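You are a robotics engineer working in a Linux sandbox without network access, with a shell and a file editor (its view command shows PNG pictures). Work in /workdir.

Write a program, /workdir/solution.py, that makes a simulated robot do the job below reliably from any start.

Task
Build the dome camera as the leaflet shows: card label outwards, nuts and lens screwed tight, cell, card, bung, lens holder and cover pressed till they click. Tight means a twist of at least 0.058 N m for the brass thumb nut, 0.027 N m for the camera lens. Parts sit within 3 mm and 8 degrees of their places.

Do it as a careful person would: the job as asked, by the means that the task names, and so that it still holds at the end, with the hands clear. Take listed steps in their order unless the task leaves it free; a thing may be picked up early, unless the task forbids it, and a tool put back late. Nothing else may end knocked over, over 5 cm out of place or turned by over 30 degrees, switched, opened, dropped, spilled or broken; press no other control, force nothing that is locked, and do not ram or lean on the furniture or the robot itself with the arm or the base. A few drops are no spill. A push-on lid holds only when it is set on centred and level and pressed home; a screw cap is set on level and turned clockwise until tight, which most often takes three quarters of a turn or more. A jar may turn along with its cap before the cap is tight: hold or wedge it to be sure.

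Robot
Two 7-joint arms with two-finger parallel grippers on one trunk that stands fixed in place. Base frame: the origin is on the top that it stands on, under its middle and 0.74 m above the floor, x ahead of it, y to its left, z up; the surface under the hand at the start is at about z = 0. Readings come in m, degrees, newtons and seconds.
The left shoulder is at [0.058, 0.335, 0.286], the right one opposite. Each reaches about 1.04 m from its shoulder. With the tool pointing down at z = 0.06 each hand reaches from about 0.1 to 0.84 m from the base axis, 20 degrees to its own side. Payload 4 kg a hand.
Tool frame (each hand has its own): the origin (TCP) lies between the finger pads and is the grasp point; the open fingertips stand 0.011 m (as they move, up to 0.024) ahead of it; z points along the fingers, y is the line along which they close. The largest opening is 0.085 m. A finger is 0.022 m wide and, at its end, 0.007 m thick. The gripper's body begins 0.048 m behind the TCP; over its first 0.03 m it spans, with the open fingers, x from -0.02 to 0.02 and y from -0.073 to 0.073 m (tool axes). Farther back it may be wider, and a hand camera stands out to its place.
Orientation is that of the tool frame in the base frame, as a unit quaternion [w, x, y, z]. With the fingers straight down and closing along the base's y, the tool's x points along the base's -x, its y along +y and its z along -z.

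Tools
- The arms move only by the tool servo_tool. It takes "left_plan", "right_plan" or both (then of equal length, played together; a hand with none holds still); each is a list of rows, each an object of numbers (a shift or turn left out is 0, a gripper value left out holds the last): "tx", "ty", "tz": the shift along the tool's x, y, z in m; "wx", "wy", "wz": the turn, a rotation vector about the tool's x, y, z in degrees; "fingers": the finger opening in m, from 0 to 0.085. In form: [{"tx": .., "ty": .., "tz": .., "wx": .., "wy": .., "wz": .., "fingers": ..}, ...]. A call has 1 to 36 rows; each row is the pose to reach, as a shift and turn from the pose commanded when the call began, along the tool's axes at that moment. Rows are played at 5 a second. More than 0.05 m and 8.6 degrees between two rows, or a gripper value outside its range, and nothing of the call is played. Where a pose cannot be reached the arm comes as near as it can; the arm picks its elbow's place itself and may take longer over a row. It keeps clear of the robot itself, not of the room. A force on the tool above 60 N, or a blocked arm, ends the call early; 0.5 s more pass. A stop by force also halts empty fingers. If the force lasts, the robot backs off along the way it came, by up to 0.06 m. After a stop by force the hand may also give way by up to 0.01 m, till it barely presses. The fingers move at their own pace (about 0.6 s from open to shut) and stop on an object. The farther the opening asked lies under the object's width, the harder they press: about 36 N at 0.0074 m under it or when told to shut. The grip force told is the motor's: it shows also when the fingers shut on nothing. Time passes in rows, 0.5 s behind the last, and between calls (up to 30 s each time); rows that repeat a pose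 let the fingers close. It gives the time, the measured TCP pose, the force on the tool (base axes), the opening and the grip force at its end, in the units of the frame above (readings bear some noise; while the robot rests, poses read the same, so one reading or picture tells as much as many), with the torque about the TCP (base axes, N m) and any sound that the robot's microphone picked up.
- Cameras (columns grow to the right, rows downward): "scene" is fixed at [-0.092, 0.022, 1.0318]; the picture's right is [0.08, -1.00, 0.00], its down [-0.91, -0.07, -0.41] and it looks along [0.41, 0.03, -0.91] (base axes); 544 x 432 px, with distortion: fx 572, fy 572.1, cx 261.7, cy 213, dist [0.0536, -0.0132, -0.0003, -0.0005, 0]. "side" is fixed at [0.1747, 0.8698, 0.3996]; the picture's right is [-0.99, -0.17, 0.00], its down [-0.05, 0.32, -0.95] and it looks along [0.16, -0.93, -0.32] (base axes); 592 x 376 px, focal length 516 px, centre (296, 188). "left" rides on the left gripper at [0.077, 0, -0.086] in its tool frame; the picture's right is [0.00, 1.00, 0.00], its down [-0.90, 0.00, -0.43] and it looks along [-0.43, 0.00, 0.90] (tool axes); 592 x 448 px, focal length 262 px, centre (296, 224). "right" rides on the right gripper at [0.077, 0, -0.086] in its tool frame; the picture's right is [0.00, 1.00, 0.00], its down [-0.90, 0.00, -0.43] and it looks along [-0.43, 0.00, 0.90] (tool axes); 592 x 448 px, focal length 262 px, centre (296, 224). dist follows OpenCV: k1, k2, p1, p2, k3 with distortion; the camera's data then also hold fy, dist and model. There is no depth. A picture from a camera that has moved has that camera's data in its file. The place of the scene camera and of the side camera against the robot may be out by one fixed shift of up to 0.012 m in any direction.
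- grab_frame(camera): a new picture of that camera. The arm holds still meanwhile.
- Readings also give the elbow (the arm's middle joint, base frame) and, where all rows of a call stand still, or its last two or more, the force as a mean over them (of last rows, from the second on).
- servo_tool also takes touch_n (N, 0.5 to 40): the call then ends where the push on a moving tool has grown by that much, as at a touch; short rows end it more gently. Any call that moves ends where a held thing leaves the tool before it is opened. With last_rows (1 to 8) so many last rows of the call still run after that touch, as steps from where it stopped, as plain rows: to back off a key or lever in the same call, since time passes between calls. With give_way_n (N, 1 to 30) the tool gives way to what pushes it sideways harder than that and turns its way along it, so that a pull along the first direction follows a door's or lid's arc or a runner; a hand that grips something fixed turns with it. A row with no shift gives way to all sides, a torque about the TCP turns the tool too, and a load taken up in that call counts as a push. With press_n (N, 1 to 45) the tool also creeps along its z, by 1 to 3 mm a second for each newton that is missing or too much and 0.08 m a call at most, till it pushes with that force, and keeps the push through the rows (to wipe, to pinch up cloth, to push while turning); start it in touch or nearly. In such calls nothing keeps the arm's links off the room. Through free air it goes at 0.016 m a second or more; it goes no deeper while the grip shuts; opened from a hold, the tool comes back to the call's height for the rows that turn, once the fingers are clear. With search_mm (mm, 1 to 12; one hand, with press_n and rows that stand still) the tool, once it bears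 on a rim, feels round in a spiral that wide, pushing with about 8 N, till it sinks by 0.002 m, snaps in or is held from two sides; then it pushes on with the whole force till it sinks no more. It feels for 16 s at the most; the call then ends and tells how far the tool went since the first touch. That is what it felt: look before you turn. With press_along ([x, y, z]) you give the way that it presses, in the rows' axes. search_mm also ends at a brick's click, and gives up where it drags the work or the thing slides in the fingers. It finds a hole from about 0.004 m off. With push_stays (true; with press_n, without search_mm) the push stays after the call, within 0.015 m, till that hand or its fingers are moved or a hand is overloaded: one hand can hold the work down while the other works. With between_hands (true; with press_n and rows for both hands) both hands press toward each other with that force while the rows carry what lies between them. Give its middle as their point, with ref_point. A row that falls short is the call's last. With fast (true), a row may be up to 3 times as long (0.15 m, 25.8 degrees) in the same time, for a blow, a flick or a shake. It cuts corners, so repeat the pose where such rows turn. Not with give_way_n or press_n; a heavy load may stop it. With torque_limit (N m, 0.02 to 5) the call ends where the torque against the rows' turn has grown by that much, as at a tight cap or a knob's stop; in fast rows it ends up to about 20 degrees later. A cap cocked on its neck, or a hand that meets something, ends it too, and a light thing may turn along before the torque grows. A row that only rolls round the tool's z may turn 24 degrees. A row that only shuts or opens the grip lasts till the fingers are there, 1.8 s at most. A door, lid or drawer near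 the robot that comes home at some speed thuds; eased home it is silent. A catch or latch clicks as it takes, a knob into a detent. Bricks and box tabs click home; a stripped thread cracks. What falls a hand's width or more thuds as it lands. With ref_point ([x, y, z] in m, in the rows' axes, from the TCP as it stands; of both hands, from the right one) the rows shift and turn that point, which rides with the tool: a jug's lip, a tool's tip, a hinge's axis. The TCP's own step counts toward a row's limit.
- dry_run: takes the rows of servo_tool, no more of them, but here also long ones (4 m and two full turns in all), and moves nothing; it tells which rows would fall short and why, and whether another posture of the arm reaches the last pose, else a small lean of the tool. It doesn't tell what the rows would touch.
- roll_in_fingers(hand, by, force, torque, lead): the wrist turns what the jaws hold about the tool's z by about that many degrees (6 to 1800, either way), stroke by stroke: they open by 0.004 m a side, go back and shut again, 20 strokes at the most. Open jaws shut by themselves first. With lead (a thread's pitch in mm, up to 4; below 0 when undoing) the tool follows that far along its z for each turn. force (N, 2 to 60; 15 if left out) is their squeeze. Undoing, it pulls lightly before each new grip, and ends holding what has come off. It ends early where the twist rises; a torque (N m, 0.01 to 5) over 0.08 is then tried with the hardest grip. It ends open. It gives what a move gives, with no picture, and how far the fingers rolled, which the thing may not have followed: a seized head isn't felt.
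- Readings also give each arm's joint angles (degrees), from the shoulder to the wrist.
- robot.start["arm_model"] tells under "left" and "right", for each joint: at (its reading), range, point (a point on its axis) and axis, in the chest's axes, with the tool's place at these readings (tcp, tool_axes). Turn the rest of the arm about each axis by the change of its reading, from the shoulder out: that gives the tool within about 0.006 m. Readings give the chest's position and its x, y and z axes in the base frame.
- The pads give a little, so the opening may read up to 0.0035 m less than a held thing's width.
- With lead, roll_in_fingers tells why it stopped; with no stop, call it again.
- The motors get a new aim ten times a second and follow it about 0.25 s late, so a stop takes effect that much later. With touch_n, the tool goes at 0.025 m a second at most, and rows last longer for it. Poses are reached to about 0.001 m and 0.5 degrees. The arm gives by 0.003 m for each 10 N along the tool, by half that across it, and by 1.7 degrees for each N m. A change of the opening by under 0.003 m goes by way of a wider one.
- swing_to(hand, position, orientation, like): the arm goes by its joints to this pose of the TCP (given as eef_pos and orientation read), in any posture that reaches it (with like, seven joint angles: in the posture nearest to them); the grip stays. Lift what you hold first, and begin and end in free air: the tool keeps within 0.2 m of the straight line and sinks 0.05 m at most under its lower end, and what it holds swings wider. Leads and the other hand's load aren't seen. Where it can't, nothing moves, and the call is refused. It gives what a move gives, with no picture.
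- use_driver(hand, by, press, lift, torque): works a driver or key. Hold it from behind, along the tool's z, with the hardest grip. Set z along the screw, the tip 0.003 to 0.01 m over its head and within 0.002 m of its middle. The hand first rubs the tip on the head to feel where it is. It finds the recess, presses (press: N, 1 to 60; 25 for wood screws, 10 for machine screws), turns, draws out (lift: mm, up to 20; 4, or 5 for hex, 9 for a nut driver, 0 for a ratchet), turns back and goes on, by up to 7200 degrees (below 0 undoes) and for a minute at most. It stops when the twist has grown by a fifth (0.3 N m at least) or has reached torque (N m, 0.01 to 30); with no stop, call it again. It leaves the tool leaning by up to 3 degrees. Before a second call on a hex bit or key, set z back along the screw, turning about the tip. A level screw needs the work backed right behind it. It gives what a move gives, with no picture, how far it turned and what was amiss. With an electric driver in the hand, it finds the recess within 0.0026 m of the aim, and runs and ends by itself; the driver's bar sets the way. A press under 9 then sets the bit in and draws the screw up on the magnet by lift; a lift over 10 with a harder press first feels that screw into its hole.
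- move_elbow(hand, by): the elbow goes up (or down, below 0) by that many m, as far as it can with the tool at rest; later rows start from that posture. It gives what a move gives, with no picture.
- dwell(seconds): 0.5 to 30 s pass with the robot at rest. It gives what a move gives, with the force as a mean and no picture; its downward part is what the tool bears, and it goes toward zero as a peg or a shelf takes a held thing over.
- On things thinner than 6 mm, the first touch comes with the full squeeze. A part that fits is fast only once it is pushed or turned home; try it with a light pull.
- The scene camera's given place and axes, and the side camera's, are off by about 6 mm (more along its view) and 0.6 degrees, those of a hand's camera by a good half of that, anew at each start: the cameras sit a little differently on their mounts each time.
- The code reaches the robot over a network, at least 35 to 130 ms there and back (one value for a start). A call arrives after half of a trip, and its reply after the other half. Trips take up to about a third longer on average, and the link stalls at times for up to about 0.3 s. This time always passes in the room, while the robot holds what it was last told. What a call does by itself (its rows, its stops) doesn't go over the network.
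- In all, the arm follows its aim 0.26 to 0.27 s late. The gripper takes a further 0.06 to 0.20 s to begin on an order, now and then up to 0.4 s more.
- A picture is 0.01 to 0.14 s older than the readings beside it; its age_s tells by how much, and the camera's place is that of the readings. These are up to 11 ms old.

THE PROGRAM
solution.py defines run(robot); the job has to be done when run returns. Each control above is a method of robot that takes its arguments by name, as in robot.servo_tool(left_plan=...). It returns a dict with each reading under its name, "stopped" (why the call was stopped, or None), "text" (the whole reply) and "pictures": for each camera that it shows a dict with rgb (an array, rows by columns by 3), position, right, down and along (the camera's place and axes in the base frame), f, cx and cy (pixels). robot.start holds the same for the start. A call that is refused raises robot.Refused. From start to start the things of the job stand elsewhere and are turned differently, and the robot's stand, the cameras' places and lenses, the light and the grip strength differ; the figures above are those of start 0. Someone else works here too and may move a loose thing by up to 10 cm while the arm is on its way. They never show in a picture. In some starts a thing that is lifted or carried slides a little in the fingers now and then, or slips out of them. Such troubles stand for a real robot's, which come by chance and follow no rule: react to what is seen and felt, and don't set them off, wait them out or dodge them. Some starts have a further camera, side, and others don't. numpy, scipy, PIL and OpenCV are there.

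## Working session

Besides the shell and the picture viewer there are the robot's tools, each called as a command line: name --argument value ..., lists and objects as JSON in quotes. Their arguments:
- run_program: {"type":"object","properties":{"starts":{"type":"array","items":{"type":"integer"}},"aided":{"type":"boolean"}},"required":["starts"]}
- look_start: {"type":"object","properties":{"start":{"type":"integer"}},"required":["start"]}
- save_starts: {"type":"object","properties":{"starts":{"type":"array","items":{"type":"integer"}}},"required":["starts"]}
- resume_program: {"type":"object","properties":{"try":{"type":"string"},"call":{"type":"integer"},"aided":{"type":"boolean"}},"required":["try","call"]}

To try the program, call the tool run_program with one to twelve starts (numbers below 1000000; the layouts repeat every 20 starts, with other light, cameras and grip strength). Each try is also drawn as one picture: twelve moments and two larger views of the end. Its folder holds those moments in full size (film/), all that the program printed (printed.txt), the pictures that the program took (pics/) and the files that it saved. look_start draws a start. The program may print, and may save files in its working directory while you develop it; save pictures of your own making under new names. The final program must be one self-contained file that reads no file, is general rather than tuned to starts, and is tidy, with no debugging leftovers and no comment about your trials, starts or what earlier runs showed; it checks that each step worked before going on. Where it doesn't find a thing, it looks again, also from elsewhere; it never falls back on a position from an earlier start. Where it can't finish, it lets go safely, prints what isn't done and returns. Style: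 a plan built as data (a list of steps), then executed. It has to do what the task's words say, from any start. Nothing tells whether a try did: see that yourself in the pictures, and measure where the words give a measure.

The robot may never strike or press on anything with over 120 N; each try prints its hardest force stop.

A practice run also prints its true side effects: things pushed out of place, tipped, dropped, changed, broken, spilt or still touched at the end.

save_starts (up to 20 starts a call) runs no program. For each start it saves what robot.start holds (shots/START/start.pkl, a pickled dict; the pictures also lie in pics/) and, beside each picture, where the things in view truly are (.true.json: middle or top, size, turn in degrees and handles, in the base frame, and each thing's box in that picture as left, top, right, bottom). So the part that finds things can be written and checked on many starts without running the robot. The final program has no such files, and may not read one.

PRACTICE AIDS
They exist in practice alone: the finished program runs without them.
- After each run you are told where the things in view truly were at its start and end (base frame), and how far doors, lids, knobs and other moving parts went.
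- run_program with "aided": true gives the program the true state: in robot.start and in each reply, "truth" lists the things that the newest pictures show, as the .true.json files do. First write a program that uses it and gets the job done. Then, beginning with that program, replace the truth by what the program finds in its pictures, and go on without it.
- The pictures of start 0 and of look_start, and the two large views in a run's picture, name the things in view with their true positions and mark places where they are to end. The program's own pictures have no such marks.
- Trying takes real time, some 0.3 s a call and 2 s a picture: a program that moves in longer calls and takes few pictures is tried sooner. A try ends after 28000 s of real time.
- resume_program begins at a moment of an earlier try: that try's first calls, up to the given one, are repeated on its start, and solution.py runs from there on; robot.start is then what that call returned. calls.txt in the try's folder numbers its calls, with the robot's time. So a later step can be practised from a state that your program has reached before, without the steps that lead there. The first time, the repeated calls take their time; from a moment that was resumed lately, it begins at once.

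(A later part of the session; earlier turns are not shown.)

```bash
cd /workdir; cat src/a_geometry.py src/b_arm.py
```

```text
"""Builds the dome camera with two arms, guided by the hand cameras and by touch.

Lengths are in metres and angles in degrees; tables of sizes are written in millimetres.
"""
import re
from contextlib import suppress
from dataclasses import dataclass, field, replace
from functools import cached_property, lru_cache
from heapq import heapify, heappop, heappush
from itertools import islice, product

import cv2
import numpy as np
from scipy.optimize import least_squares
from scipy.spatial.transform import Rotation

MM = 0.001
X, Y, Z = np.eye(3)


class Trouble(Exception):
    """A move, a look or a fit did not work out."""


# ---------------------------------------------------------------- geometry

def mm(*values):
    return np.array(values, float) * MM


def unit(vector):
    return vector / np.maximum(np.linalg.norm(vector, axis=-1, keepdims=True), 1e-12)


def wrap(angle, period=360):
    return (angle + period / 2) % period - period / 2


def turn(rotvec):
    return cv2.Rodrigues(np.radians(np.asarray(rotvec, float)))[0]


def rotvec_of(matrix):
    return Rotation.from_matrix(matrix).as_rotvec(degrees=True)


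def heading(vector):
    return np.degrees(np.arctan2(vector[1], vector[0]))


def angle_between(first, second):
    return np.degrees(np.arccos(np.clip(unit(first) @ unit(second), -1, 1)))


def flat_distance(first, second):
    return np.linalg.norm((first - second)[..., :2], axis=-1)


def tool_axes(yaw, lean=0):
    """Fingers down. At yaw 0 the camera is on the robot's side; a lean above 0 lowers the camera."""
    return turn(Z * yaw) @ turn(-Y * lean) @ np.diag([-1.0, 1.0, -1.0])


@dataclass
class Pose:
    at: np.ndarray
    axes: np.ndarray = field(default_factory=lambda: np.eye(3))

    def __matmul__(self, other):
        return Pose(self.place(other.at), self.axes @ other.axes)

    def place(self, points):
        return points @ self.axes.T + self.at

    def local(self, points):
        return (points - self.at) @ self.axes

    def inverse(self):
        return Pose(-self.at @ self.axes, self.axes.T)

    def shifted(self, shift):
        return Pose(self.at + shift, self.axes)

    def backed(self, distance):
        return self.shifted(-self.axes[:, 2] * distance)

    @property
    def yaw(self):
        return heading(self.axes[:, 1]) - 90

    @property
    def tilt(self):
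        return angle_between(self.axes[:, 2], Z)


@dataclass
class Solid:
    """A box or a cylinder about its pose, given by half sizes. A cylinder may have a bore."""
    pose: Pose
    half: np.ndarray
    round: bool = False
    paint: str = ""
    bore: float = 0.0

    def distance(self, points):
        offset = np.abs(self.pose.local(points))
        over = offset - self.half
        if self.round:
            radius = np.hypot(offset[:, 0], offset[:, 1])
            over = np.c_[np.maximum(radius - self.half[0], self.bore - radius if self.bore else -1), over[:, 2]]
        return np.linalg.norm(np.maximum(over, 0), axis=1) + np.minimum(over.max(axis=1), 0)

    @cached_property
    def bounds(self):
        reach = np.abs(self.pose.axes) @ self.half
        return self.pose.at - reach, self.pose.at + reach

    def moved(self, pose):
        return replace(self, pose=pose @ self.pose)

    def corners(self):
        around = circle(12)[:, :2] if self.round else product((-1, 1), (-1, 1))
        return self.pose.place(np.array([(x, y, z) for x, y in around for z in (-1, 1)]) * self.half)


def circle(count):
    angles = np.arange(count) * 2 * np.pi / count
    return np.c_[np.cos(angles), np.sin(angles), np.zeros(count)]


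def block(xs, ys, zs, paint=""):
    ends = np.sort(mm(xs, ys, zs))
    return Solid(Pose(ends.mean(axis=1)), np.ptp(ends, axis=1) / 2, False, paint)


def post(x, y, radius, zs, paint="", bore=0):
    return Solid(Pose(mm(x, y, np.mean(zs))), mm(radius, radius, np.ptp(zs) / 2), True, paint, bore * MM)


def clearance(solids, points, radii=0.0, below=0.012):
    """The least gap, up to 0.012 m, between balls about the points and the solids that aren't that far below them all."""
    reach = np.reshape(radii, (-1, 1))
    low, high = (points - reach).min(axis=0) - [0.012, 0.012, below], (points + reach).max(axis=0) + 0.012
    near = [solid for solid in solids if np.all(solid.bounds[0] < high) and np.all(solid.bounds[1] > low)]
    return min([0.012] + [(solid.distance(points) - radii).min() for solid in near])

# ---------------------------------------------------------------- the arms

WIDE = 0.085
STRIDE, LADEN_STRIDE = 0.044, 0.026
EXITS = ((0.125, 0), (0.18, 0), (0.18, 0.08), (0.24, 0.16))
TABLE_MIDDLE = np.array([0.33, 0, 0])
PARK_Z = 0.52
PATIENCE = 1200
ROOM = 0.004
EASY_RANGES = np.array([140, 180, 105, 180, 180, 180, 180])
ROW_KEYS = ("tx", "ty", "tz", "wx", "wy", "wz")
TRUNK = [post(0, 0, 55, (0, 110)), block((-90, 80), (-32, 32), (70, 110)), block((-250, 25), (-25, 25), (100, 900))]


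def tip_reach(opening):
    """How far the fingertips stand ahead of the TCP."""
    return np.sqrt(0.0575 ** 2 - (opening / 2 - 0.0055) ** 2) - 0.033


def hand_blocks(opening):
    """The pads, their backs, the linkage, the body and the cameras, in the tool frame."""
    gap, tip = opening / 2 / MM, tip_reach(opening) / MM
    finger = [((-11, 11), (gap, gap + 7), (tip - 38, tip)), ((-8, 8), (gap + 7, gap + 13.5), (tip - 38, tip - 6)),
              ((-16, 16), (gap + 1, gap + 30), (tip - 56, tip - 38)),
              ((-20, 20), (gap, max(gap + 31, 67)), (-95, tip - 56))]
    blocks = [block(xs, np.multiply(ys, side), zs) for xs, ys, zs in finger for side in (1, -1)]
    return blocks + [block((-20, 20), (-42, 42), (-80, -48)), block((-39, 39), (-42, 42), (-150, -90)),
                     block((-56, -20), (-16, 16), (-122, -77)), block((62, 91), (-16, 16), (-120, -80)),
                     block((40, 102), (-16, 16), (-120, -100)), block((30, 90), (-46, 46), (-190, -130))]


@lru_cache(maxsize=None)
def _hand_points(opening_mm):
    points = []
    for index, solid in enumerate(hand_blocks(opening_mm * MM)):
        counts = np.ceil(solid.half * 2 / (0.004 if index < 4 else 0.012)).astype(int) + 1
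        grid = np.array(list(product(*(np.linspace(-1, 1, n) for n in counts))))
        points.append(solid.pose.place(grid[np.abs(grid).max(axis=1) == 1] * solid.half))
    return np.vstack(points)


def hand_points(opening):
    return _hand_points(round(opening / MM))


def upper(shape):
    """The points of a hand's shape that lie behind the fingers."""
    return shape[shape[:, 2] < -0.04]


def between(start, goal, pivot=None, long_way=False, stride=STRIDE):
    """Poses from start to goal, a row apart: straight, or on an arc about the pivot."""
    spin = wrap(goal.yaw - start.yaw)
    if long_way:
        spin -= np.copysign(360, spin)
    rest = rotvec_of((turn(Z * spin) @ start.axes).T @ goal.axes)
    pivot, sweep = (start.at, 0) if pivot is None else (pivot, wrap(heading(goal.at - pivot) - heading(start.at - pivot)))
    first, last = start.at - pivot, turn(-Z * sweep) @ (goal.at - pivot)
    arc = np.radians(sweep) * max(np.hypot(*first[:2]), np.hypot(*last[:2]))
    count = int(max(np.hypot(np.linalg.norm(last - first), arc) / stride, np.hypot(spin, np.linalg.norm(rest)) / 7.8)) + 1
    return [Pose(pivot + turn(Z * sweep * s) @ (first + (last - first) * s), turn(Z * spin * s) @ start.axes @ turn(rest * s))
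            for s in np.linspace(0, 1, count + 1)[1:]]


def leg(start, goal):
    return between(start, goal) if np.linalg.norm(goal.at - start.at) > 0.002 or not np.allclose(start.axes, goal.axes) else []


def exits(pose, low=False):
    """Poses to travel by, above this one or else level with it: ever higher, ever nearer to the middle, and also upright."""
    inward = unit((TABLE_MIDDLE - pose.at) * [1, 1, 0])
    attitudes = [pose.axes] + [tool_axes(pose.yaw)] * int(pose.tilt < 165)
    return [pose] * low + [Pose(pose.at + Z * max(0, level - pose.at[2]) + inward * way, axes)
                           for level, way in EXITS for axes in attitudes]


class Link:
    """The line to the robot. It keeps the newest readings, and whether the catch last heard snapped shut or sprang open."""

    def __init__(self, robot):
        self.robot = robot
        self.reading, self.latched, self.since = robot.start, True, robot.start["time"]

    @property
    def overdue(self):
        """Whether the work in hand has gone on for too long."""
        return self.reading["time"] > self.since + PATIENCE

    def call(self, control, **arguments):
        try:
            reply = getattr(self.robot, control)(**arguments)
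        except self.robot.Refused as refusal:
            raise Trouble(f"{control} was refused: {refusal}") from refusal
        if "left_eef_pos" in reply:
            self.reading = reply
        for sound in re.findall("snap|pop", str(reply.get("heard"))):
            self.latched = sound == "snap"
        return reply


class Arm:
    """One arm: its readings, its kinematics and its moves."""

    def __init__(self, link, name, obstacles):
        self.link, self.name, self.obstacles = link, name, obstacles
        self.side = 1 if name == "left" else -1
        self.other, self.splay, self.aim, self.load = None, 0, self.pose, None
        start = link.robot.start
        model, chest = start["arm_model"][name], Pose(np.array(start["chest position"]), np.array(start["chest axes"]).T)
        self.zero, self.limits = np.array(model["at"]), np.clip(model["range"], -EASY_RANGES[:, None], EASY_RANGES[:, None])
        self.pivots, self.hinges = chest.place(np.array(model["point"])), unit(np.array(model["axis"]) @ chest.axes.T)
        self.tool = chest @ Pose(np.array(model["tcp"]), turn(rotvec_of(np.array(model["tool_axes"]).T)))
        self.shoulder = np.r_[self.pivots[0][:2], self.pivots[1][2]]
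        self.column = post(*self.shoulder[:2] / MM, 52, (0, 340))
        self.far_side = block((-250, 50), (0, -600 * self.side), (100, 900))

    def read(self, what):
        return np.array(self.link.reading[f"{self.name}_{what}"], float)

    @property
    def pose(self):
        return Pose(self.read("eef_pos"), Rotation.from_quat(np.roll(self.read("orientation"), -1)).as_matrix())

    @property
    def joints(self):
        return self.read("joint angles")

    @property
    def opening(self):
        return float(self.read("opening"))

    def forward(self, joints):
        """The tool's pose, and each joint's place and axis."""
        axes, at, pivots, hinges = np.eye(3), np.zeros(3), [], []
        for pivot, hinge, angle in zip(self.pivots, self.hinges, joints - self.zero):
            pivots.append(axes @ pivot + at)
            hinges.append(axes @ hinge)
            axes = axes @ turn(hinge * angle)
            at = pivots[-1] - axes @ pivot
        return Pose(at, axes) @ self.tool, np.array(pivots), np.array(hinges)

    def solve(self, goal, joints, held=None):
        """The nearest joint angles that reach the goal, as the servo finds them, or None."""
        for _ in range(30):
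            tool, pivots, hinges = self.forward(joints)
            error = np.r_[goal.at - tool.at, cv2.Rodrigues(goal.axes @ tool.axes.T)[0].ravel()]
            if np.abs(error).max() < 5e-4:
                return joints
            jacobian = np.vstack([np.cross(hinges, tool.at - pivots).T, hinges.T])
            if held is not None:
                jacobian[:, held] = 0
            step = jacobian.T @ np.linalg.solve(jacobian @ jacobian.T + 1e-5 * np.eye(6), error)
            joints = joints + np.degrees(step) * min(1, 0.5 / np.abs(step).max())
        return None

    def slack(self, joints):
        """How far the joints are from their stops, and the shoulder from its dead point."""
        return min(*(joints - self.limits[:, 0]), *(self.limits[:, 1] - joints), np.hypot(joints[1], abs(joints[2]) - 90) - 27)

    def balls(self, joints):
        """The links, from the foot to the wrist, as a chain of balls."""
        tool, pivots, _ = self.forward(joints)
        chain = [(pivots[0] - Z * 0.11, pivots[1], 0.05), (pivots[1], pivots[3], 0.058), (pivots[3], pivots[5], 0.052),
                 (pivots[5], tool.backed(0.13).at, 0.048)]
        return (np.vstack([np.linspace(a, b, 12) for a, b, _ in chain]), np.repeat([r for _, _, r in chain], 12))

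    def body(self, joints=None, berth=0.012):
        """This arm as an obstacle for the other, which has to give its links a berth."""
        joints = self.joints if joints is None else joints
        return ([Solid(Pose(centre), np.full(3, radius + berth), True) for centre, radius in zip(*self.balls(joints))][::2]
                + [solid.moved(self.forward(joints)[0]) for solid in hand_blocks(WIDE)])

    def shape(self, opening):
        """Points on the hand and on what it holds, in the tool frame."""
        load = [self.load.pose.place(self.load.kind.corners)] if self.load else []
        return np.vstack([hand_points(opening)[::3]] + load)

    def room(self, joints, solids, shape):
        """The least gap that this posture leaves to the solids, to the arm's own column and to the joints' stops."""
        centres, radii = self.balls(joints)
        return min(self.slack(joints) * ROOM / 2.5, clearance([self.column], centres[36:], radii[36:]),
                   clearance(solids + [self.far_side], centres[14:], radii[14:]),
                   clearance(solids + [self.column], self.forward(joints)[0].place(shape)))

    def keeps_clear(self, postures, solids, shape, wanted=ROOM):
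        """Whether these postures leave room enough. From a cramped first one, it will do that they get no worse."""
        needed = -np.inf
        for joints in postures:
            room = -1 if joints is None else self.room(joints, solids, shape)
            if room < needed:
                return False
            needed = max(needed, min(wanted, room - 0.001))
        return True

    def follow(self, joints, path, solids, shape, wanted=ROOM):
        """The posture in which the servo would end this path, or None if it would not get through."""
        passed = [joints]

        def postures():
            yield joints
            for pose in path:
                passed.append(self.solve(pose, passed[-1]))
                yield passed[-1]

        return passed[-1] if self.keeps_clear(postures(), solids, shape, wanted) else None

    def postures(self, goal):
        """Postures that reach the goal, the one with the elbow straight above the arm first."""
        azimuth = heading(goal.backed(0.31).at - self.shoulder)
        roll = -self.side * wrap(goal.yaw - azimuth - 180)
        for swivel in (0, 30, -30, 60, -60):
            joints = self.solve(goal, np.array([-self.side * azimuth + 0.7 * swivel, 25, swivel, 100, 0, 60, roll]), held=2)
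            if joints is not None:
                yield wrap(joints)

    def servo(self, path, fingers=None, **options):
        """One call through these poses. Its rows count from the pose last commanded, the aim."""
        back, rows = self.aim.inverse(), []
        for pose in path:
            step = back @ pose
            rows.append(dict(zip(ROW_KEYS, np.r_[step.at, rotvec_of(step.axes)].tolist())))
            if fingers is not None:
                rows[-1]["fingers"] = float(np.clip(fingers, 0, WIDE))
        reply = self.link.call("servo_tool", **{f"{self.name}_plan": rows}, **options)
        astray = np.linalg.norm(self.pose.at - path[-1].at) > 0.005
        self.aim = self.pose if reply["stopped"] or astray or "press_n" in options else path[-1]
        return reply

    def play(self, path, fingers=None):
        """Through these poses in free air."""
        while path:
            turns = [np.linalg.norm(rotvec_of(self.aim.axes.T @ pose.axes)) for pose in path[:36]]
            count = next((i for i, angle in enumerate(turns) if angle > 160), len(turns))
            reply = self.servo(path[:count], fingers)
            if reply["stopped"] or np.linalg.norm(self.pose.at - path[count - 1].at) > 0.008:
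                raise Trouble(f"the {self.name} arm did not get through: {reply['stopped'] or 'it fell short'}")
            path = path[count:]

    def move(self, goal, fingers=None):
        self.play(between(self.aim, goal), fingers)

    def settle(self, goal, within=0.0006):
        """Goes to a pose in free air and corrects it till it reads right."""
        self.move(goal)
        for _ in range(3):
            error = self.pose.inverse() @ goal
            tilt = rotvec_of(error.axes)
            if np.hypot(*error.at[:2]) < within and abs(error.at[2]) < 2 * within and np.abs(tilt).max() < 0.7:
                break
            self.move(self.aim @ Pose(0.7 * error.at, turn(0.7 * tilt * (np.abs(tilt) > 0.4))))
        self.aim = goal

    def rest(self, seconds=0.5):
        return self.link.call("dwell", seconds=seconds)

    def grip(self, opening):
        return self.servo([self.aim] * 2, opening)

    def posture_for(self, goal, solids, shape, onward=(), wanted=ROOM):
        """A posture at the goal from which the onward path can be followed, or None."""
        return next((joints for joints in self.postures(goal) if self.room(joints, solids, shape) > wanted + 0.001
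                     and self.follow(joints, onward, solids, upper(shape), wanted) is not None), None)

    def servo_path(self, goal, solids, shape, onward):
        """A path up, across and down to the goal that leaves a good posture for going onward, or None.

        A load is carried low and gently.
        """
        laden = self.load is not None
        pairs = sorted(product(*(enumerate(exits(end, laden)) for end in (self.aim, goal))), key=lambda pair: pair[0][0] + pair[1][0])
        for ((_, top), (_, over)), long_way in product(pairs[:12 + 8 * laden], (False, True)):
            across = between(top, over, self.shoulder, long_way, LADEN_STRIDE if laden else STRIDE)
            path = leg(self.aim, top) + across + leg(over, goal)
            if self.leads_on(path, solids, shape, onward):
                return path
        return None

    def leads_on(self, path, solids, shape, onward):
        joints = self.follow(self.joints, path, solids, shape)
        return joints is not None and abs(joints[2]) < 75 and self.follow(joints, onward, solids, upper(shape)) is not None

    def stretch(self, path):
        """For how many rows of the path the elbow stays about where it is."""
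        joints = self.joints
        for count, pose in enumerate(path, 1):
            joints = self.solve(pose, joints)
            if joints is None or abs(joints[2] - self.joints[2]) > (20 if abs(joints[2]) < 45 else 9):
                return count
        return len(path)

    def swing_path(self, goal, solids, shape, onward):
        """A path up, the postures to swing through by the joints, and the last of these poses; or None."""
        parked = next(self.postures(self.parking(0)))
        for over, top in product(*([pose for pose in exits(end) if pose.at[2] > 0.15] for end in (goal, self.aim))):
            first = self.follow(self.joints, leg(self.aim, top), solids, shape)
            last = self.posture_for(over, solids, shape, leg(over, goal) + list(onward))
            if first is None or last is None or self.follow(last, leg(over, goal), solids, shape) is None:
                continue
            for stops in ([last], [np.r_[parked[:6], first[6]], last], [parked, last]):
                if self.keeps_clear(np.vstack([np.linspace(a, b, 16) for a, b in zip([first] + stops, stops)]), solids, shape):
                    return leg(self.aim, top), stops
        return None

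    def swing(self, joints, halvings=2):
        """Goes to a posture by the joints; if that is refused, in halves."""
        pose = self.forward(joints)[0]
        try:
            reply = self.link.call("swing_to", hand=self.name, position=pose.at.tolist(), like=joints.tolist(),
                                   orientation=np.roll(Rotation.from_matrix(pose.axes).as_quat(), 1).tolist())
        except Trouble:
            if not halvings:
                raise
            self.swing((self.joints + joints) / 2, halvings - 1)
            return self.swing(joints, halvings - 1)
        self.rest()
        self.aim = self.pose
        if reply["stopped"]:
            raise Trouble(f"the {self.name} arm was stopped: {reply['stopped']}")

    def travel(self, goal, fingers=None, onward=(), detour=True):
        """Goes to a pose in free air, over everything that stands on the table.

        The servo picks the elbow's place itself, so the way is checked anew whenever the elbow has come round a bit.
        """
        solids, shape, path = self.obstacles() + self.other.body(), self.shape(max(fingers or 0, self.opening)), None
        for _ in range(25):
            if not (path and self.leads_on(path, solids, shape, onward)):
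                path = self.servo_path(goal, solids, shape, onward)
            if path is None:
                break
            count = self.stretch(path)
            self.play(path[:count], fingers)
            path = path[count:]
            if not path:
                return
        way = self.swing_path(goal, solids, shape, onward)
        if way:
            self.play(way[0], fingers)
            for joints in way[1]:
                self.swing(joints)
            self.move(goal, fingers)
        elif detour and self.posture_for(goal, solids, shape, onward) is not None:
            self.travel(Pose(TABLE_MIDDLE + [0.04, 0.2 * self.side, 0.2], tool_axes(self.aim.yaw)), fingers, detour=False)
            self.travel(goal, fingers, onward, detour=False)
        else:
            raise Trouble(f"the {self.name} arm has no clear way to its goal")

    def parking(self, roll=None):
        """A pose high up and out to the side, with the wrist rolled by that much, or about as it is now."""
        azimuth, roll = self.side * self.splay, np.clip(self.joints[6], -140, 140) if roll is None else roll
        return Pose(self.shoulder * [1, 1, 0] + turn(Z * azimuth) @ [0.28, 0, PARK_Z], tool_axes(azimuth + 180 - self.side * roll))

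    @property
    def parked(self):
        return np.linalg.norm(self.pose.at - self.parking().at) < 0.03

    def parked_body(self):
        return self.body(None if self.parked else next(self.postures(self.parking())))

    def park(self):
        """Goes out of the other arm's way."""
        if not self.parked:
            self.travel(self.parking())
```

```bash
cd /workdir/dev; (timeout 570 python t9.py 0 1 2 3 4 5 6 7 8 9 > /tmp/t9a.txt 2>&1 &) ; timeout 570 python t9.py 10 11 12 13 14 15 16 17 18 19 > /tmp/t9b.txt 2>&1; sleep 5; cat /tmp/t9a.txt /tmp/t9b.txt | cut -c1-220
```

```text
=== 0
GRIP nut left bear 8.1 dy 0.2 tool tilt 10 part tilt 0
SET nut tilt 0 drop 0.0 tool tilt 10 [0.0999 0.0601 0.013 ]
GRIP lens left bear 13.5 dy 0.4 tool tilt 20 part tilt 0
SET lens tilt 0 drop 0.0 tool tilt 20 [ 0.1002 -0.0602  0.0185]
The dome camera is built.
cpu 24 sim 1192
=== 1
GRIP cell left bear 22.6 dy -0.1 tool tilt 30 part tilt 0
SET cell tilt 0 drop 0.0 tool tilt 30 [-0.0803  0.0899  0.0207]
GRIP spacer right bear 9.7 dy -0.3 tool tilt 10 part tilt 0
SET spacer tilt 0 drop 0.0 tool tilt 10 [0.1001 0.0601 0.014 ]
GRIP nut right bear 8.1 dy -0.0 tool tilt 10 part tilt 0
SET nut tilt 0 drop 0.0 tool tilt 10 [0.0999 0.0599 0.013 ]
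The dome camera is built.
cpu 32 sim 1203
=== 2
GRIP lens holder right bear 10.3 dy 0.0 tool tilt 20 part tilt 0
SET lens holder tilt 0 drop 0.0 tool tilt 20 [ 0.0999 -0.06    0.018 ]
The dome camera is built.
cpu 21 sim 1178
  (made up nut )
=== 3
GRIP capsule left bear 20.6 dy -0.0 tool tilt 30 part tilt 0
SET capsule tilt 0 drop 0.0 tool tilt 30 [0.1001 0.0599 0.02  ]
GRIP bung left bear 10.0 dy 0.0 tool tilt 20 part tilt 0
SET bung tilt 0 drop 0.0 tool tilt 20 [0.1002 0.0598 0.0175]
GRIP spacer right bear 9.1 dy -0.3 tool tilt 30 part tilt 0
SET spacer tilt 0 drop -0.0 tool tilt 30 [-0.08   0.09   0.014]
GRIP spacer right bear 9.7 dy -0.2 tool tilt 10 part tilt 0
SET spacer tilt 0 drop 0.0 tool tilt 10 [0.1   0.06  0.014]
GRIP nut left bear 8.1 dy 0.2 tool tilt 20 part tilt 0
SET nut tilt 0 drop 0.0 tool tilt 20 [0.1001 0.0599 0.013 ]
GRIP nut right bear 8.1 dy 0.0 tool tilt 20 part tilt 0
SET nut tilt 0 drop -0.0 tool tilt 20 [ 0.1   -0.06   0.013]
The dome camera is built.
cpu 54 sim 1287
=== 4
GRIP spacer right bear 9.1 dy -0.0 tool tilt 30 part tilt 0
SET spacer tilt 0 drop 0.0 tool tilt 30 [0.1   0.06  0.014]
SET nut tilt 0 drop 0.0 tool tilt 0 [0.1   0.06  0.013]
The dome camera is built.
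cpu 28 sim 1205
=== 5
GRIP spacer left bear 9.7 dy -0.0 tool tilt 10 part tilt 0
SET spacer tilt 0 drop 0.0 tool tilt 10 [0.0999 0.06   0.014 ]
GRIP lens holder left bear 10.3 dy 0.0 tool tilt 20 part tilt 0
SET lens holder tilt 0 drop 0.0 tool tilt 20 [0.1002 0.0598 0.018 ]
The dome camera is built.
cpu 22 sim 1178
=== 6
GRIP cell right bear 22.6 dy -0.0 tool tilt 30 part tilt 0
SET cell tilt 0 drop 0.0 tool tilt 30 [-0.08   -0.09    0.0207]
GRIP spacer right bear 8.6 dy -0.4 tool tilt 40 part tilt 90
SET spacer tilt 90 drop -0.0 tool tilt 40 [0.07  0.12  0.014]
GRIP spacer right bear 8.6 dy -0.2 tool tilt 20 part tilt 90
SET spacer tilt 20 drop 1.5 tool tilt 50 [0.0701 0.1202 0.0172]
GRIP nut right bear 7.6 dy 0.2 tool tilt 20 part tilt 90
SET nut tilt 20 drop -0.0 tool tilt 50 [0.0701 0.1203 0.015 ]
GRIP lens holder right bear 9.7 dy 0.0 tool tilt 40 part tilt 0
SET lens holder tilt 0 drop 0.0 tool tilt 40 [0.13  0.03  0.018]
The dome camera is built.
cpu 45 sim 1278
=== 7
GRIP spacer right bear 9.7 dy 0.2 tool tilt 10 part tilt 0
SET spacer tilt 0 drop 0.0 tool tilt 10 [ 0.1   -0.06   0.014]
GRIP spacer right bear 10.3 dy -0.3 tool tilt 20 part tilt 0
SET spacer tilt 0 drop 0.0 tool tilt 20 [ 0.1002 -0.0598  0.014 ]
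GRIP nut right bear 7.6 dy 0.0 tool tilt 40 part tilt 0
SET nut tilt 0 drop -0.0 tool tilt 40 [-0.08   0.09   0.013]
from [0.3363 0.3751 0.52  ] 49 [-29.  -1. -19.  68.  -0. 113. 141.] to [ 0.164  -0.237   0.0892] -246 tilt 0 other [ 0.327  -0.4149  0.52  ] [('hand [ 0.06 -0.33  0.09]', 32), ('link [-0.11  0.    0.5 ]', 22), ('hand [ 0
Trying the nut again: the left arm has no clear way to its goal.
GRIP nut right bear 7.6 dy 0.0 tool tilt 20 part tilt 90
SET nut tilt 20 drop 0.9 tool tilt 50 [0.1001 0.0602 0.0159]
GRIP lens holder right bear 9.7 dy 0.0 tool tilt 40 part tilt 0
SET lens holder tilt 0 drop -0.0 tool tilt 40 [0.0999 0.0599 0.018 ]
The dome camera is built.
cpu 45 sim 1256
=== 8
GRIP collar right bear 15.4 dy -0.0 tool tilt 30 part tilt 0
SET collar tilt 0 drop 0.0 tool tilt 30 [-0.0498 -0.1198  0.017 ]
The dome camera is built.
cpu 20 sim 1159
=== 9
GRIP cell left bear 22.6 dy 0.3 tool tilt 40 part tilt 0
SET cell tilt 0 drop -0.0 tool tilt 40 [-0.08    0.0898  0.0207]
GRIP lens holder right bear 10.3 dy -0.0 tool tilt 20 part tilt 0
SET lens holder tilt 0 drop 0.0 tool tilt 20 [ 0.1002 -0.0598  0.018 ]
GRIP lens right bear 13.5 dy 0.0 tool tilt 10 part tilt 0
SET lens tilt 0 drop 0.0 tool tilt 10 [0.1001 0.0602 0.0185]
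The dome camera is built.
cpu 31 sim 1225
=== 10
GRIP bung left bear 10.0 dy -0.0 tool tilt 30 part tilt 0
SET bung tilt 0 drop 0.0 tool tilt 30 [-0.08    0.09    0.0175]
GRIP spacer right bear 10.3 dy -0.3 tool tilt 20 part tilt 0
SET spacer tilt 0 drop 0.0 tool tilt 20 [ 0.0999 -0.0601  0.014 ]
GRIP nut right bear 8.1 dy -0.0 tool tilt 10 part tilt 0
SET nut tilt 0 drop 0.0 tool tilt 10 [ 0.1   -0.06   0.013]
GRIP nut left bear 5.7 dy 0.3 tool tilt 50 part tilt 90
SET nut tilt 90 drop 0.0 tool tilt 50 [ 0.1    -0.06    0.0148]
GRIP nut left bear 6.2 dy -0.3 tool tilt 50 part tilt 90
SET nut tilt 20 drop 0.2 tool tilt 20 [ 0.1001 -0.0602  0.0152]
GRIP lens left bear 13.5 dy 0.0 tool tilt 20 part tilt 0
SET lens tilt 0 drop 0.0 tool tilt 20 [-0.08    0.09    0.0185]
The dome camera is built.
cpu 48 sim 1281
=== 11
GRIP capsule left bear 21.7 dy 0.0 tool tilt 40 part tilt 0
SET capsule tilt 0 drop -0.0 tool tilt 40 [0.1  0.06 0.02]
GRIP nut left bear 8.1 dy 0.2 tool tilt 20 part tilt 0
SET nut tilt 0 drop 0.0 tool tilt 20 [0.1002 0.0598 0.013 ]
GRIP lens holder right bear 9.7 dy 0.0 tool tilt 40 part tilt 0
SET lens holder tilt 0 drop 0.0 tool tilt 40 [ 0.1002 -0.0598  0.018 ]
The dome camera is built.
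cpu 31 sim 1246
=== 12
GRIP nut right bear 7.6 dy -0.3 tool tilt 10 part tilt 0
SET nut tilt 0 drop 0.0 tool tilt 10 [ 0.0999 -0.0601  0.013 ]
GRIP collar left bear 13.7 dy 0.0 tool tilt 10 part tilt 30
SET collar tilt 0 drop 0.0 tool tilt 20 [0.1002 0.0598 0.017 ]
The dome camera is built.
cpu 30 sim 1199
=== 13
GRIP cell left bear 22.6 dy -0.0 tool tilt 10 part tilt 0
SET cell tilt 0 drop 0.0 tool tilt 10 [-0.08   -0.09    0.0207]
GRIP bung left bear 10.0 dy -0.0 tool tilt 30 part tilt 0
SET bung tilt 0 drop -0.0 tool tilt 30 [0.1    0.06   0.0175]
GRIP card right bear 12.2 dy -0.0 tool tilt 10 part tilt 0
GRIP nut left bear 8.1 dy 0.1 tool tilt 20 part tilt 0
SET nut tilt 0 drop 0.0 tool tilt 20 [0.1   0.06  0.013]
The dome camera is built.
cpu 29 sim 1228
=== 14
GRIP bung right bear 10.0 dy -0.3 tool tilt 20 part tilt 0
SET bung tilt 0 drop 0.0 tool tilt 20 [ 0.1001 -0.0599  0.0175]
GRIP card right bear 12.2 dy 0.1 tool tilt 10 part tilt 0
GRIP spacer left bear 9.7 dy 0.0 tool tilt 40 part tilt 0
SET spacer tilt 0 drop -0.0 tool tilt 40 [0.1002 0.0599 0.014 ]
GRIP lens holder left bear 9.7 dy 0.6 tool tilt 10 part tilt 0
SET lens holder tilt 0 drop 0.0 tool tilt 10 [0.1   0.06  0.018]
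GRIP collar left bear 16.3 dy 0.0 tool tilt 20 part tilt 0
SET collar tilt 0 drop 0.0 tool tilt 20 [0.1   0.06  0.017]
The dome camera is built.
cpu 32 sim 1260
=== 15
GRIP nut right bear 8.1 dy -0.0 tool tilt 40 part tilt 0
SET nut tilt 0 drop -0.0 tool tilt 40 [ 0.1   -0.06   0.013]
The dome camera is built.
cpu 25 sim 1190
=== 16
GRIP capsule left bear 21.7 dy 0.1 tool tilt 40 part tilt 0
SET capsule tilt 0 drop -0.0 tool tilt 40 [-0.08    0.0899  0.02  ]
GRIP bung left bear 10.0 dy -0.0 tool tilt 20 part tilt 0
SET bung tilt 0 drop 0.0 tool tilt 20 [-0.08    0.0901  0.0175]
GRIP nut right bear 7.6 dy 0.1 tool tilt 10 part tilt 0
SET nut tilt 0 drop 0.0 tool tilt 10 [ 0.1   -0.06   0.013]
GRIP lens holder right bear 9.1 dy -0.0 tool tilt 10 part tilt 0
SET lens holder tilt 0 drop 0.0 tool tilt 10 [ 0.1   -0.06   0.018]
GRIP lens right bear 6.4 dy 0.0 tool tilt 40 part tilt 180
SET lens tilt 90 drop -0.0 tool tilt 50 [ 0.1    -0.06    0.0179]
GRIP lens right bear 13.5 dy -0.0 tool tilt 30 part tilt 90
SET lens tilt 10 drop -0.0 tool tilt 50 [ 0.1    -0.06    0.0193]
The dome camera is built.
cpu 49 sim 1271
  (made up nut )
  (made up lens )
=== 17
GRIP capsule left bear 10.3 dy -0.0 tool tilt 50 part tilt 90
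SET capsule tilt 10 drop 0.0 tool tilt 30 [0.1001 0.0599 0.0209]
GRIP spacer right bear 9.1 dy -0.2 tool tilt 40 part tilt 90
SET spacer tilt 90 drop -0.0 tool tilt 40 [0.1   0.06  0.014]
GRIP spacer right bear 8.6 dy -0.1 tool tilt 20 part tilt 90
SET spacer tilt 20 drop 1.5 tool tilt 50 [0.1    0.06   0.0172]
GRIP lens left bear 13.5 dy 0.4 tool tilt 10 part tilt 0
SET lens tilt 0 drop 0.0 tool tilt 10 [0.1    0.06   0.0185]
The dome camera is built.
cpu 38 sim 1246
=== 18
GRIP capsule right bear 19.4 dy -0.0 tool tilt 40 part tilt 0
SET capsule tilt 0 drop -0.0 tool tilt 40 [-0.0801  0.0899  0.02  ]
GRIP lens holder right bear 10.3 dy -0.0 tool tilt 20 part tilt 0
SET lens holder tilt 0 drop 0.0 tool tilt 20 [-0.08   0.09   0.018]
GRIP collar left bear 15.4 dy 0.0 tool tilt 10 part tilt 0
SET collar tilt 0 drop 0.0 tool tilt 10 [0.1002 0.0598 0.017 ]
The dome camera is built.
cpu 35 sim 1244
=== 19
GRIP collar left bear 13.7 dy 0.0 tool tilt 1 part tilt 21
SET collar tilt 0 drop 0.0 tool tilt 20 [0.1003 0.0599 0.017 ]
The dome camera is built.
cpu 19 sim 1180
```

```bash
cd /workdir; cat src/c_kit.py src/e_bench.py
```

```text
# ---------------------------------------------------------------- the kit

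MAT_Z = 0.008
STUDS = ((-20, -20), (-20, 20), (21, 0))

# Each paint's log brightness against the mat and its log red and log blue over green; then how much its brightness,
# its strength and its hue vary. A paint often looks stronger than this, seldom paler.
PAINTS = {
    "white": ((0.33, 0.03, -0.06), (0.35, 0.08, 0.05)),
    "metal": ((0.05, 0.02, -0.03), (0.55, 0.12, 0.08)),
    "grey": ((-0.25, -0.01, 0.05), (0.28, 0.05, 0.045)),
    "slate": ((-0.47, -0.01, 0.04), (0.28, 0.06, 0.055)),
    "black": ((-0.78, 0.00, 0.01), (0.42, 0.09, 0.10)),
    "glass": ((-0.60, -0.08, 0.28), (0.42, 0.14, 0.10)),
    "purple": ((0.08, 0.23, 0.48), (0.40, 0.17, 0.08)),
    "orange": ((0.32, 0.52, -0.50), (0.32, 0.19, 0.16)),
    "brass": ((0.00, 0.20, -0.72), (0.48, 0.26, 0.09)),
    "yellow": ((0.25, 0.14, -0.80), (0.42, 0.27, 0.08)),
    "red": ((0.03, 0.72, -0.03), (0.35, 0.24, 0.10)),
    "blue": ((0.00, -0.35, 0.49), (0.40, 0.22, 0.09)),
    "green": ((0.10, -0.63, -0.41), (0.40, 0.28, 0.09)),
}


def gauge(paint):
    """The matrix that measures a colour's difference from the paint in brightness, strength and hue."""
    colour, spreads = np.array(PAINTS[paint])
    hue = unit(colour * [0, 1, 1])
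    return np.array([X, hue, np.cross(X, hue)]) / spreads[:, None]


def trace(piece):
    """Points on a piece's edges with the edges' directions; the piece lies left of its top edges."""
    points, ways = [], []
    if piece.round:
        for radius, sense in [(piece.half[0], 1)] + [(piece.bore, -1)] * (piece.bore > 0):
            spokes = circle(int(np.clip(radius / MM * 3, 10, 60)))
            points += [spokes * radius + Z * end * piece.half[2] for end in (1, -1)]
            ways += [np.cross(Z, spokes) * sense] * 2
    else:
        for way, side, up in ((X, Y, Z), (Y, -X, Z), (Z, X, Y)):
            count = int(min(np.abs(piece.half @ way) / MM * 0.8, 12))
            steps = (np.arange(count)[:, None] + 0.5) / max(count, 1) * 2 - 1
            for across, end in product((1, -1), (1, -1)):
                points.append((steps * way + across * side + end * up) * piece.half)
                ways.append(np.tile(-across * way, (count, 1)))
    return piece.pose.place(np.vstack(points)), np.vstack(ways) @ piece.pose.axes.T


def coat(piece):
    """Points spread over a piece's faces, with their normals."""
    faces = []
    if piece.round:
        count = int(np.clip(piece.half[0] / MM * 1.6, 6, 30))
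        radii = [(piece.half[0] + piece.bore) / 2] if piece.bore else [piece.half[0] * 0.3, piece.half[0] * 0.7]
        faces += [(circle(count) * radius + Z * end * piece.half[2], Z * end) for radius in radii for end in (1, -1)]
        levels = [level for level in (-0.55, 0, 0.55) if piece.half[2] > (0.004 if level else 0.002)]
        faces += [(circle(count) * piece.half[0] + Z * level * piece.half[2], circle(count)) for level in levels]
    else:
        for axis, end in product(range(3), (1, -1)):
            counts = np.minimum((np.roll(piece.half, -axis)[:2] + 0.0015) // 0.0025, 7)
            grid = np.reshape(list(product(*((np.arange(count) + 0.5) / count * 2 - 1 for count in counts), [end])), (-1, 3))
            faces.append((np.roll(grid, axis, 1) * piece.half, np.roll(Z * end, axis)))
    return (piece.pose.place(np.vstack([points for points, _ in faces])),
            np.vstack([np.broadcast_to(normal, points.shape) for points, normal in faces]))


class Kind:
    """A kind of part: its pieces about the middle of its foot, and how many the kit holds.

    A piece without paint shows by its edges alone, and the bulk not even by these. The look repeats after a turn by the
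    period; 0 means round.
    """

    def __init__(self, name, pieces, count=1, period=0, bulk=()):
        self.name, self.pieces, self.count, self.period, self.bulk = name, pieces, count, period, list(bulk)
        self.corners = np.vstack([piece.corners() for piece in pieces + self.bulk])
        self.height, self.radius = self.corners[:, 2].max(), np.abs(self.corners[:, :2]).max()
        self.large = bool(self.radius > 0.02)
        painted = [piece for piece in pieces if piece.paint]
        traces, coats = [trace(piece) for piece in pieces], [coat(piece) for piece in painted]
        self.edges, self.ways = (np.vstack(column) for column in zip(*traces))
        self.bright = np.concatenate([(points[:, 2] > piece.corners()[:, 2].max() - 1e-6) & (piece.paint == "white")
                                      for piece, (points, _) in zip(pieces, traces)])
        self.skin, self.normals = (np.vstack(column) for column in zip(*coats))
        paints = [piece.paint for piece, (points, _) in zip(painted, coats) for _ in points]
        self.colours, self.gauges = np.array([PAINTS[paint][0] for paint in paints]), np.array([gauge(paint) for paint in paints])


@dataclass(eq=False)
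class Part:
    kind: Kind
    pose: Pose
    score: float = 0.0
    checked: bool = False

    @property
    def middle(self):
        return self.pose.place(Z * self.kind.height / 2)

    @property
    def merit(self):
        """The score, marked down for a stance that is seldom met with."""
        odds = (1, 0.68, 0.68, 0.8) if self.kind in SCATTERED else (1, 0.8, 0.8, 0.9)
        return self.score * np.interp(self.pose.tilt, (5, 9, 60, 80), odds)

    def reversed(self):
        """The part turned end for end."""
        return replace(self, pose=self.pose @ Pose(Z * self.kind.height, turn(X * 180)))

    def solids(self):
        return [piece.moved(self.pose) for piece in self.kind.pieces + self.kind.bulk]


def board(paint, *fittings):
    return [block((-28, 28), (-28, 28), (0, 1.6), paint), *fittings] + [post(x, y, 2.5, (1.6, 1.61)) for x, y in STUDS]


BASE = Kind("base", [post(0, 0, 62.2, (14, 22.5), "white", 60.2), post(6, -45.3, 9.7, (14, 24), "black", 7.6),
                     post(6, 45.3, 9.1, (14, 23.5), "white", 7.1), post(45.2, -22, 10, (14, 23.5), "white", 6.2),
                     block((-49.5, -43.7), (-14.4, 14.4), (14, 29), "metal")]
            + [post(x, y, 4.4, (14, 20.5), "white") for x, y in STUDS] + [post(x, y, 1.9, (20.5, 43), "metal") for x, y in STUDS],
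            period=360)
CELL = Kind("cell", [post(0, 0, 7, (0, 25), "purple"), post(0, 0, 5.5, (25, 25.3), "metal")])
CAPSULE = Kind("capsule", [post(0, 0, 6.5, (0, 24), "orange")])
GROOVES = Kind("capsule's grooves", [post(0, 0, 6.55, zs, "orange") for zs in ((14.4, 18.5), (16.9, 21))])
BUNG = Kind("bung", [post(0, 0, 5.6, (0, 9), "grey"), post(0, 0, 9.3, (9, 19), "grey")])
CARD = Kind("card", [block((-1.05, 1.05), (-12, 12), (0, 32), "blue"), block((-1.15, -1.05), (-10, 10), (17.5, 30.5), "white"),
                     block((1.05, 1.15), (-10, 10), (0.5, 7), "brass")], period=360)
BLUE_BOARD = Kind("blue board", board("blue", block((-7, 7), (-9, 9), (1.6, 11), "yellow"),
                                      block((-22.5, -15.5), (-7, 7), (1.6, 2.8), "slate"),
                                      block((1.5, 10.5), (14.5, 23.5), (1.6, 2.8), "slate"),
                                      *(post(x, -20, 3.1, (1.6, 9), "metal") for x in (-0.5, 8.5))), period=360)
SPACER = Kind("spacer", [post(0, 0, 6, (0, 12), "white", 2.3)], 3)
GREEN_BOARD = Kind("green board", board("green", block((-25, -20), (-8, 8), (1.6, 4.6), "white"),
                                        block((-1, 11), (15, 25), (1.6, 2.8), "slate"),
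                                        block((-2, 12), (-24, -16), (1.6, 2.8), "slate"),
                                        *(block(xs, ys, (1.6, 5.6), "black") for edge in ((10.5, 12.3), (-12.3, -10.5))
                                          for xs, ys in ((edge, (-12.3, 12.3)), ((-12.3, 12.3), edge)))), period=360)
NUT = Kind("nut", [post(0, 0, 6.75, (0, 10), "brass", 2.2)], 3)
HOLDER = Kind("lens holder", [block((-10, 10), (-10, 10), (0, 12), "black"), post(0, 0, 8.6, (12, 20), "black", 6.3)],
              period=90)
RING = Kind("lamp ring", [post(0, 0, 25, (0, 5.5), "red", 9.5)] + [post(x, y, 2, (5.5, 6.3)) for x, y, _ in circle(12) * 20.5], period=30)
LENS = Kind("lens", [post(0, 0, 5.8, (0, 7), "black"), post(0, 0, 9.9, (7, 20.5), "black"),
                     post(0, 0, 8.6, (20.5, 21), "metal", 7), post(0, 0, 7, (20.5, 20.9), "glass")])
COLLAR = Kind("collar", [post(0, 0, 15.5, (0, 18), "slate", 11)])
COVER = Kind("cover", [post(0, 0, 66, (0, 29), "white"), post(0, 0, 27.5, (47, 48), "slate")],
             bulk=[post(0, 0, 60, (29, 40)), post(0, 0, 44, (40, 46)), post(0, 0, 27.5, (46, 90))])
SCATTERED = (CELL, CAPSULE, BUNG, SPACER, NUT, HOLDER, LENS, COLLAR)
KIT = SCATTERED + (CARD, BLUE_BOARD, GREEN_BOARD, RING, COVER)


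# ---------------------------------------------------------------- the work place

TABLE = block((-900, 900), (-900, 900), (-50, 0))
MAT = block((-115, 185), (-380, 380), (0, MAT_Z / MM))
WALLS = [block((-600, 600), (-900, -610), (0, 1500)), block((395, 900), (-900, 900), (0, 1500))]
LEAFLET = [block((0, 100), ys, zs).moved(Pose(mm(206, 0, 5), turn(Y * 30)))
           for ys, zs in (((-205, 208), (0, 35)), ((-225, 228), (35, 310)))]
STANDS = ([post(0, 0, 66, (8, 14)), block((62, 84), (-20, 20), (8, 18)), post(8, -200, 10, (8, 20)), post(-65, 305, 10, (8, 20)),
           post(10, -135, 8, (8, 24)), block((-69, -61), (235, 265), (8, 20))]
          + [block((66, 78), (-10, 10), (8, 16)).moved(Pose(np.zeros(3), turn(Z * yaw))) for yaw in (45, 135, 225, 315)]
          + [block((-5, 35), (y - 20, y + 20), (8, 17)) for y in (165, 265)])
HOMES = {CARD: (-65, 250, 8.3), BLUE_BOARD: (15, 165, 17.3), GREEN_BOARD: (15, 265, 17.3), RING: (10, -135, 17.2)}
SOCKETS = {CELL: (6, -45.3), CAPSULE: (6, 45.3), BUNG: (45.2, -22)}
NEST_PLAY = 0.002
CAMERA_AT = mm(77, 0, -86)
CAMERA_AXES = np.array([[0, 1, 0], [-0.903, 0, -0.43], [-0.43, 0, 0.903]]).T


class Bench:
    """What is known of the work place. The room is placed from the base as first seen; the kit's mat may creep along."""

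    def __init__(self):
        self.site = self.mat = self.base = None
        self.loose, self.fitted, self.fixtures, self.empty_grasps = [], [], [], []

    def set_base(self, pose):
        self.site, self.base = Pose(pose.at), Pose(pose.at)
        self.set_mat(pose.at)

    def set_mat(self, point):
        self.mat = Pose(point * [1, 1, 0])
        self.fixtures = [solid.moved(pose) for pose, solids in ((self.site, [TABLE] + LEAFLET + WALLS), (self.mat, [MAT] + STANDS))
                         for solid in solids]

    def move_base(self, pose):
        """Beyond its play in the nest, the base takes the mat with it."""
        self.base, offset = pose, pose.at - self.mat.at
        self.set_mat(self.mat.at + unit(offset) * max(0, np.linalg.norm(offset) - NEST_PLAY))

    def feel_base(self, point):
        """A part held in its socket tells that the base's middle is about there, if the base was dragged along."""
        offset = (point - self.base.at) * [1, 1, 0]
        self.move_base(self.base.shifted(unit(offset) * max(0, np.linalg.norm(offset) - 0.0015)))

    def feel_mat(self, points):
        """A hand with these points has met something. If the mat's edge is near, the mat has crept up to them."""
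        low = MAT.pose.local(self.mat.local(points[points[:, 2] < MAT_Z + 0.002]))
        beyond = min((low - np.clip(low, -MAT.half, MAT.half)) * [1, 1, 0], key=np.linalg.norm, default=X)
        if np.linalg.norm(beyond) < 0.008:
            self.set_mat(self.mat.at + beyond + unit(beyond) * 0.001)

    def home(self, kind):
        return self.mat @ Pose(mm(*HOMES[kind]))

    def leaflet(self):
        return [solid.moved(self.site) for solid in LEAFLET]

    def built(self):
        """The base and the parts fitted to it, whose poses are kept in the base's frame."""
        pieces = BASE.pieces + [solid for part in self.fitted for solid in part.solids()]
        return [piece.moved(self.base) for piece in pieces] if self.base else []

    def assembly(self):
        pieces = [piece.moved(part.pose) for part in self.fitted for piece in part.kind.pieces]
        return Part(Kind("assembly", BASE.pieces + pieces), self.base)

    def everything(self, but=None):
        return TRUNK + self.fixtures + self.built() + [solid for part in self.loose if part is not but for solid in part.solids()]

    def floors(self, kind, point):
        """The heights on which such a part may rest near that point, the one right under it first."""
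        ground = self.fixtures + self.built() + [solid for part in self.loose if part.kind is not kind for solid in part.solids()]
        ground = [solid for solid in ground if solid.bounds[1][2] < 0.06 and min(solid.half[:2]) > (0.007 if kind.large else 0.016)]
        columns = point * [1, 1, 0] + np.r_[[np.zeros(3)], circle(4) * max(0.007, 0.7 * kind.radius)]
        tops = [solid.bounds[1][2] * (solid.distance(columns + Z * (solid.bounds[1][2] - 1e-4)) < 0) for solid in ground]
        return list(dict.fromkeys(np.max(tops, axis=0).round(4)))

    def unfitted(self):
        kinds = [part.kind for part in self.fitted]
        return [kind for kind in KIT if kinds.count(kind) < kind.count]

    def missing(self):
        kinds = [part.kind for part in self.loose + self.fitted]
        return [kind for kind in KIT if kinds.count(kind) < kind.count]

    def at_home(self, part):
        """Whether the part is in its stand."""
        return part.kind in HOMES and part.pose.tilt < 7 and np.linalg.norm(part.pose.at - self.home(part.kind).at) < 0.012

    def allows(self, part):
        """Whether a part can be there: not inside something or another's socket, nor in doubt where the fingers twice found nothing."""
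        misses = sum(other.kind is part.kind and np.linalg.norm(other.middle - part.middle) < 0.004 for other in self.empty_grasps)
        if misses > 1 and part.score < SURE:
            return False
        core = part.pose.place(part.kind.skin - 0.0015 * part.kind.normals)
        solids = [solid for solid in self.fixtures + self.built() if part.kind is not CARD or min(solid.half[:2]) > 0.005]
        solids += [solid for other in self.loose if other.kind.large and other.kind is not part.kind for solid in other.solids()]
        solids += [post(*place, 9, (14, 23.5)).moved(self.base) for kind, place in SOCKETS.items() if kind is not part.kind]
        return self.at_home(part) or np.any([solid.distance(core) < 0 for solid in solids], axis=0).mean() < 0.2

    def occupants(self, part):
        """The loose parts of like size that are believed to be where this one is."""
        return [other for other in self.loose if other.kind.large == part.kind.large
                and np.linalg.norm(other.middle - part.middle) < 0.7 * (other.kind.radius + part.kind.radius)]

    def note(self, part):
        """Takes in a loose part. It ousts what was believed in its place, and a doubtful one too many of its kind."""
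        self.loose = [other for other in self.loose if other not in self.occupants(part)] + [part]
        alike = sorted((other for other in self.loose if other.kind is part.kind and other is not part),
                       key=lambda other: (other.checked, other.score))
        if alike and sum(other.kind is part.kind for other in self.loose + self.fitted) > part.kind.count:
            self.loose.remove(alike[0])

    def fit(self, part):
        """Counts a part, given in the base's frame, as fitted."""
        taken = self.occupants(Part(part.kind, self.base @ part.pose))
        self.loose = [other for other in self.loose if other.kind is not part.kind or other not in taken]
        self.fitted.append(part)


class Hand(Arm):
    """An arm with its camera."""

    def __init__(self, link, name, bench):
        super().__init__(link, name, bench.everything)
        self.bench, self.camera, self.width = bench, Camera(), 0.0

    def look(self, covers=()):
        """A picture, in which what lies behind the robot itself, the leaflet and those covers is masked."""
        self.rest()
        picture = self.link.call("grab_frame", camera=self.name)["pictures"][self.name]
        hiding = [solid.moved(self.pose) for solid in hand_blocks(self.opening)[:9]] + self.body(berth=0)[:14] + self.other.body(berth=0)
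        return View(dict(picture, position=self.pose.place(CAMERA_AT)), self.camera, hiding + TRUNK + list(covers))

    @property
    def foot(self):
        """The height of the held part's foot."""
        return (self.pose @ self.load.pose).at[2]

    def holds(self):
        return self.load is not None and abs(self.opening - self.width) < min(0.003, self.width / 2)

    def can_reach(self, pose, opening, onward=None, but=None):
        """Whether the arm has a posture for the pose and the onward path, by default straight up, while the other is parked."""
        onward = onward or [pose.shifted(Z * 0.06)]
        solids = self.bench.everything(but) + self.other.parked_body()
        return self.posture_for(pose, solids, self.shape(opening), onward, 1.75 * ROOM) is not None

    def effort(self, pose):
        """About how many seconds it takes this hand to get there."""
        parking = 8 * (self.other.aim.at[2] < PARK_Z - 0.05)
        roll = abs(wrap(pose.yaw - heading(pose.at - self.shoulder) - 180))
        folding = max(0, 0.3 - flat_distance(pose.backed(0.31).at, self.shoulder))
        crossing = max(0, -self.side * pose.at[1] - 0.1)
        return (parking + np.linalg.norm(pose.at - self.aim.at) * 5 + abs(wrap(pose.yaw - self.aim.yaw)) / 40
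                + max(0, roll - 120) / 10 + 80 * folding + 60 * crossing)

    def go(self, pose, fingers=None, onward=()):
        if self.other.load is None:
            self.other.park()
        self.travel(pose, fingers, onward)


def aimed(point, distance, yaw, lean=0):
    """The tool pose that has the point in the middle of the hand's picture."""
    axes = tool_axes(yaw, lean)
    return Pose(point - axes @ (CAMERA_AXES[:, 2] * distance + CAMERA_AT), axes)


def in_frame(pose, points):
    """Which points a picture from that tool pose would show well."""
    local = (pose @ Pose(CAMERA_AT, CAMERA_AXES)).local(points)
    across, down = (local[:, :2] / np.maximum(local[:, 2:], 0.01)).T
    clear = (down < 0.1) | ((np.abs(across) < 0.25) & (down < 0.55))
    return (np.abs(across) < 1) & (down > -0.75) & clear & (np.linalg.norm(local, axis=1) < SIGHT - 0.03)
```

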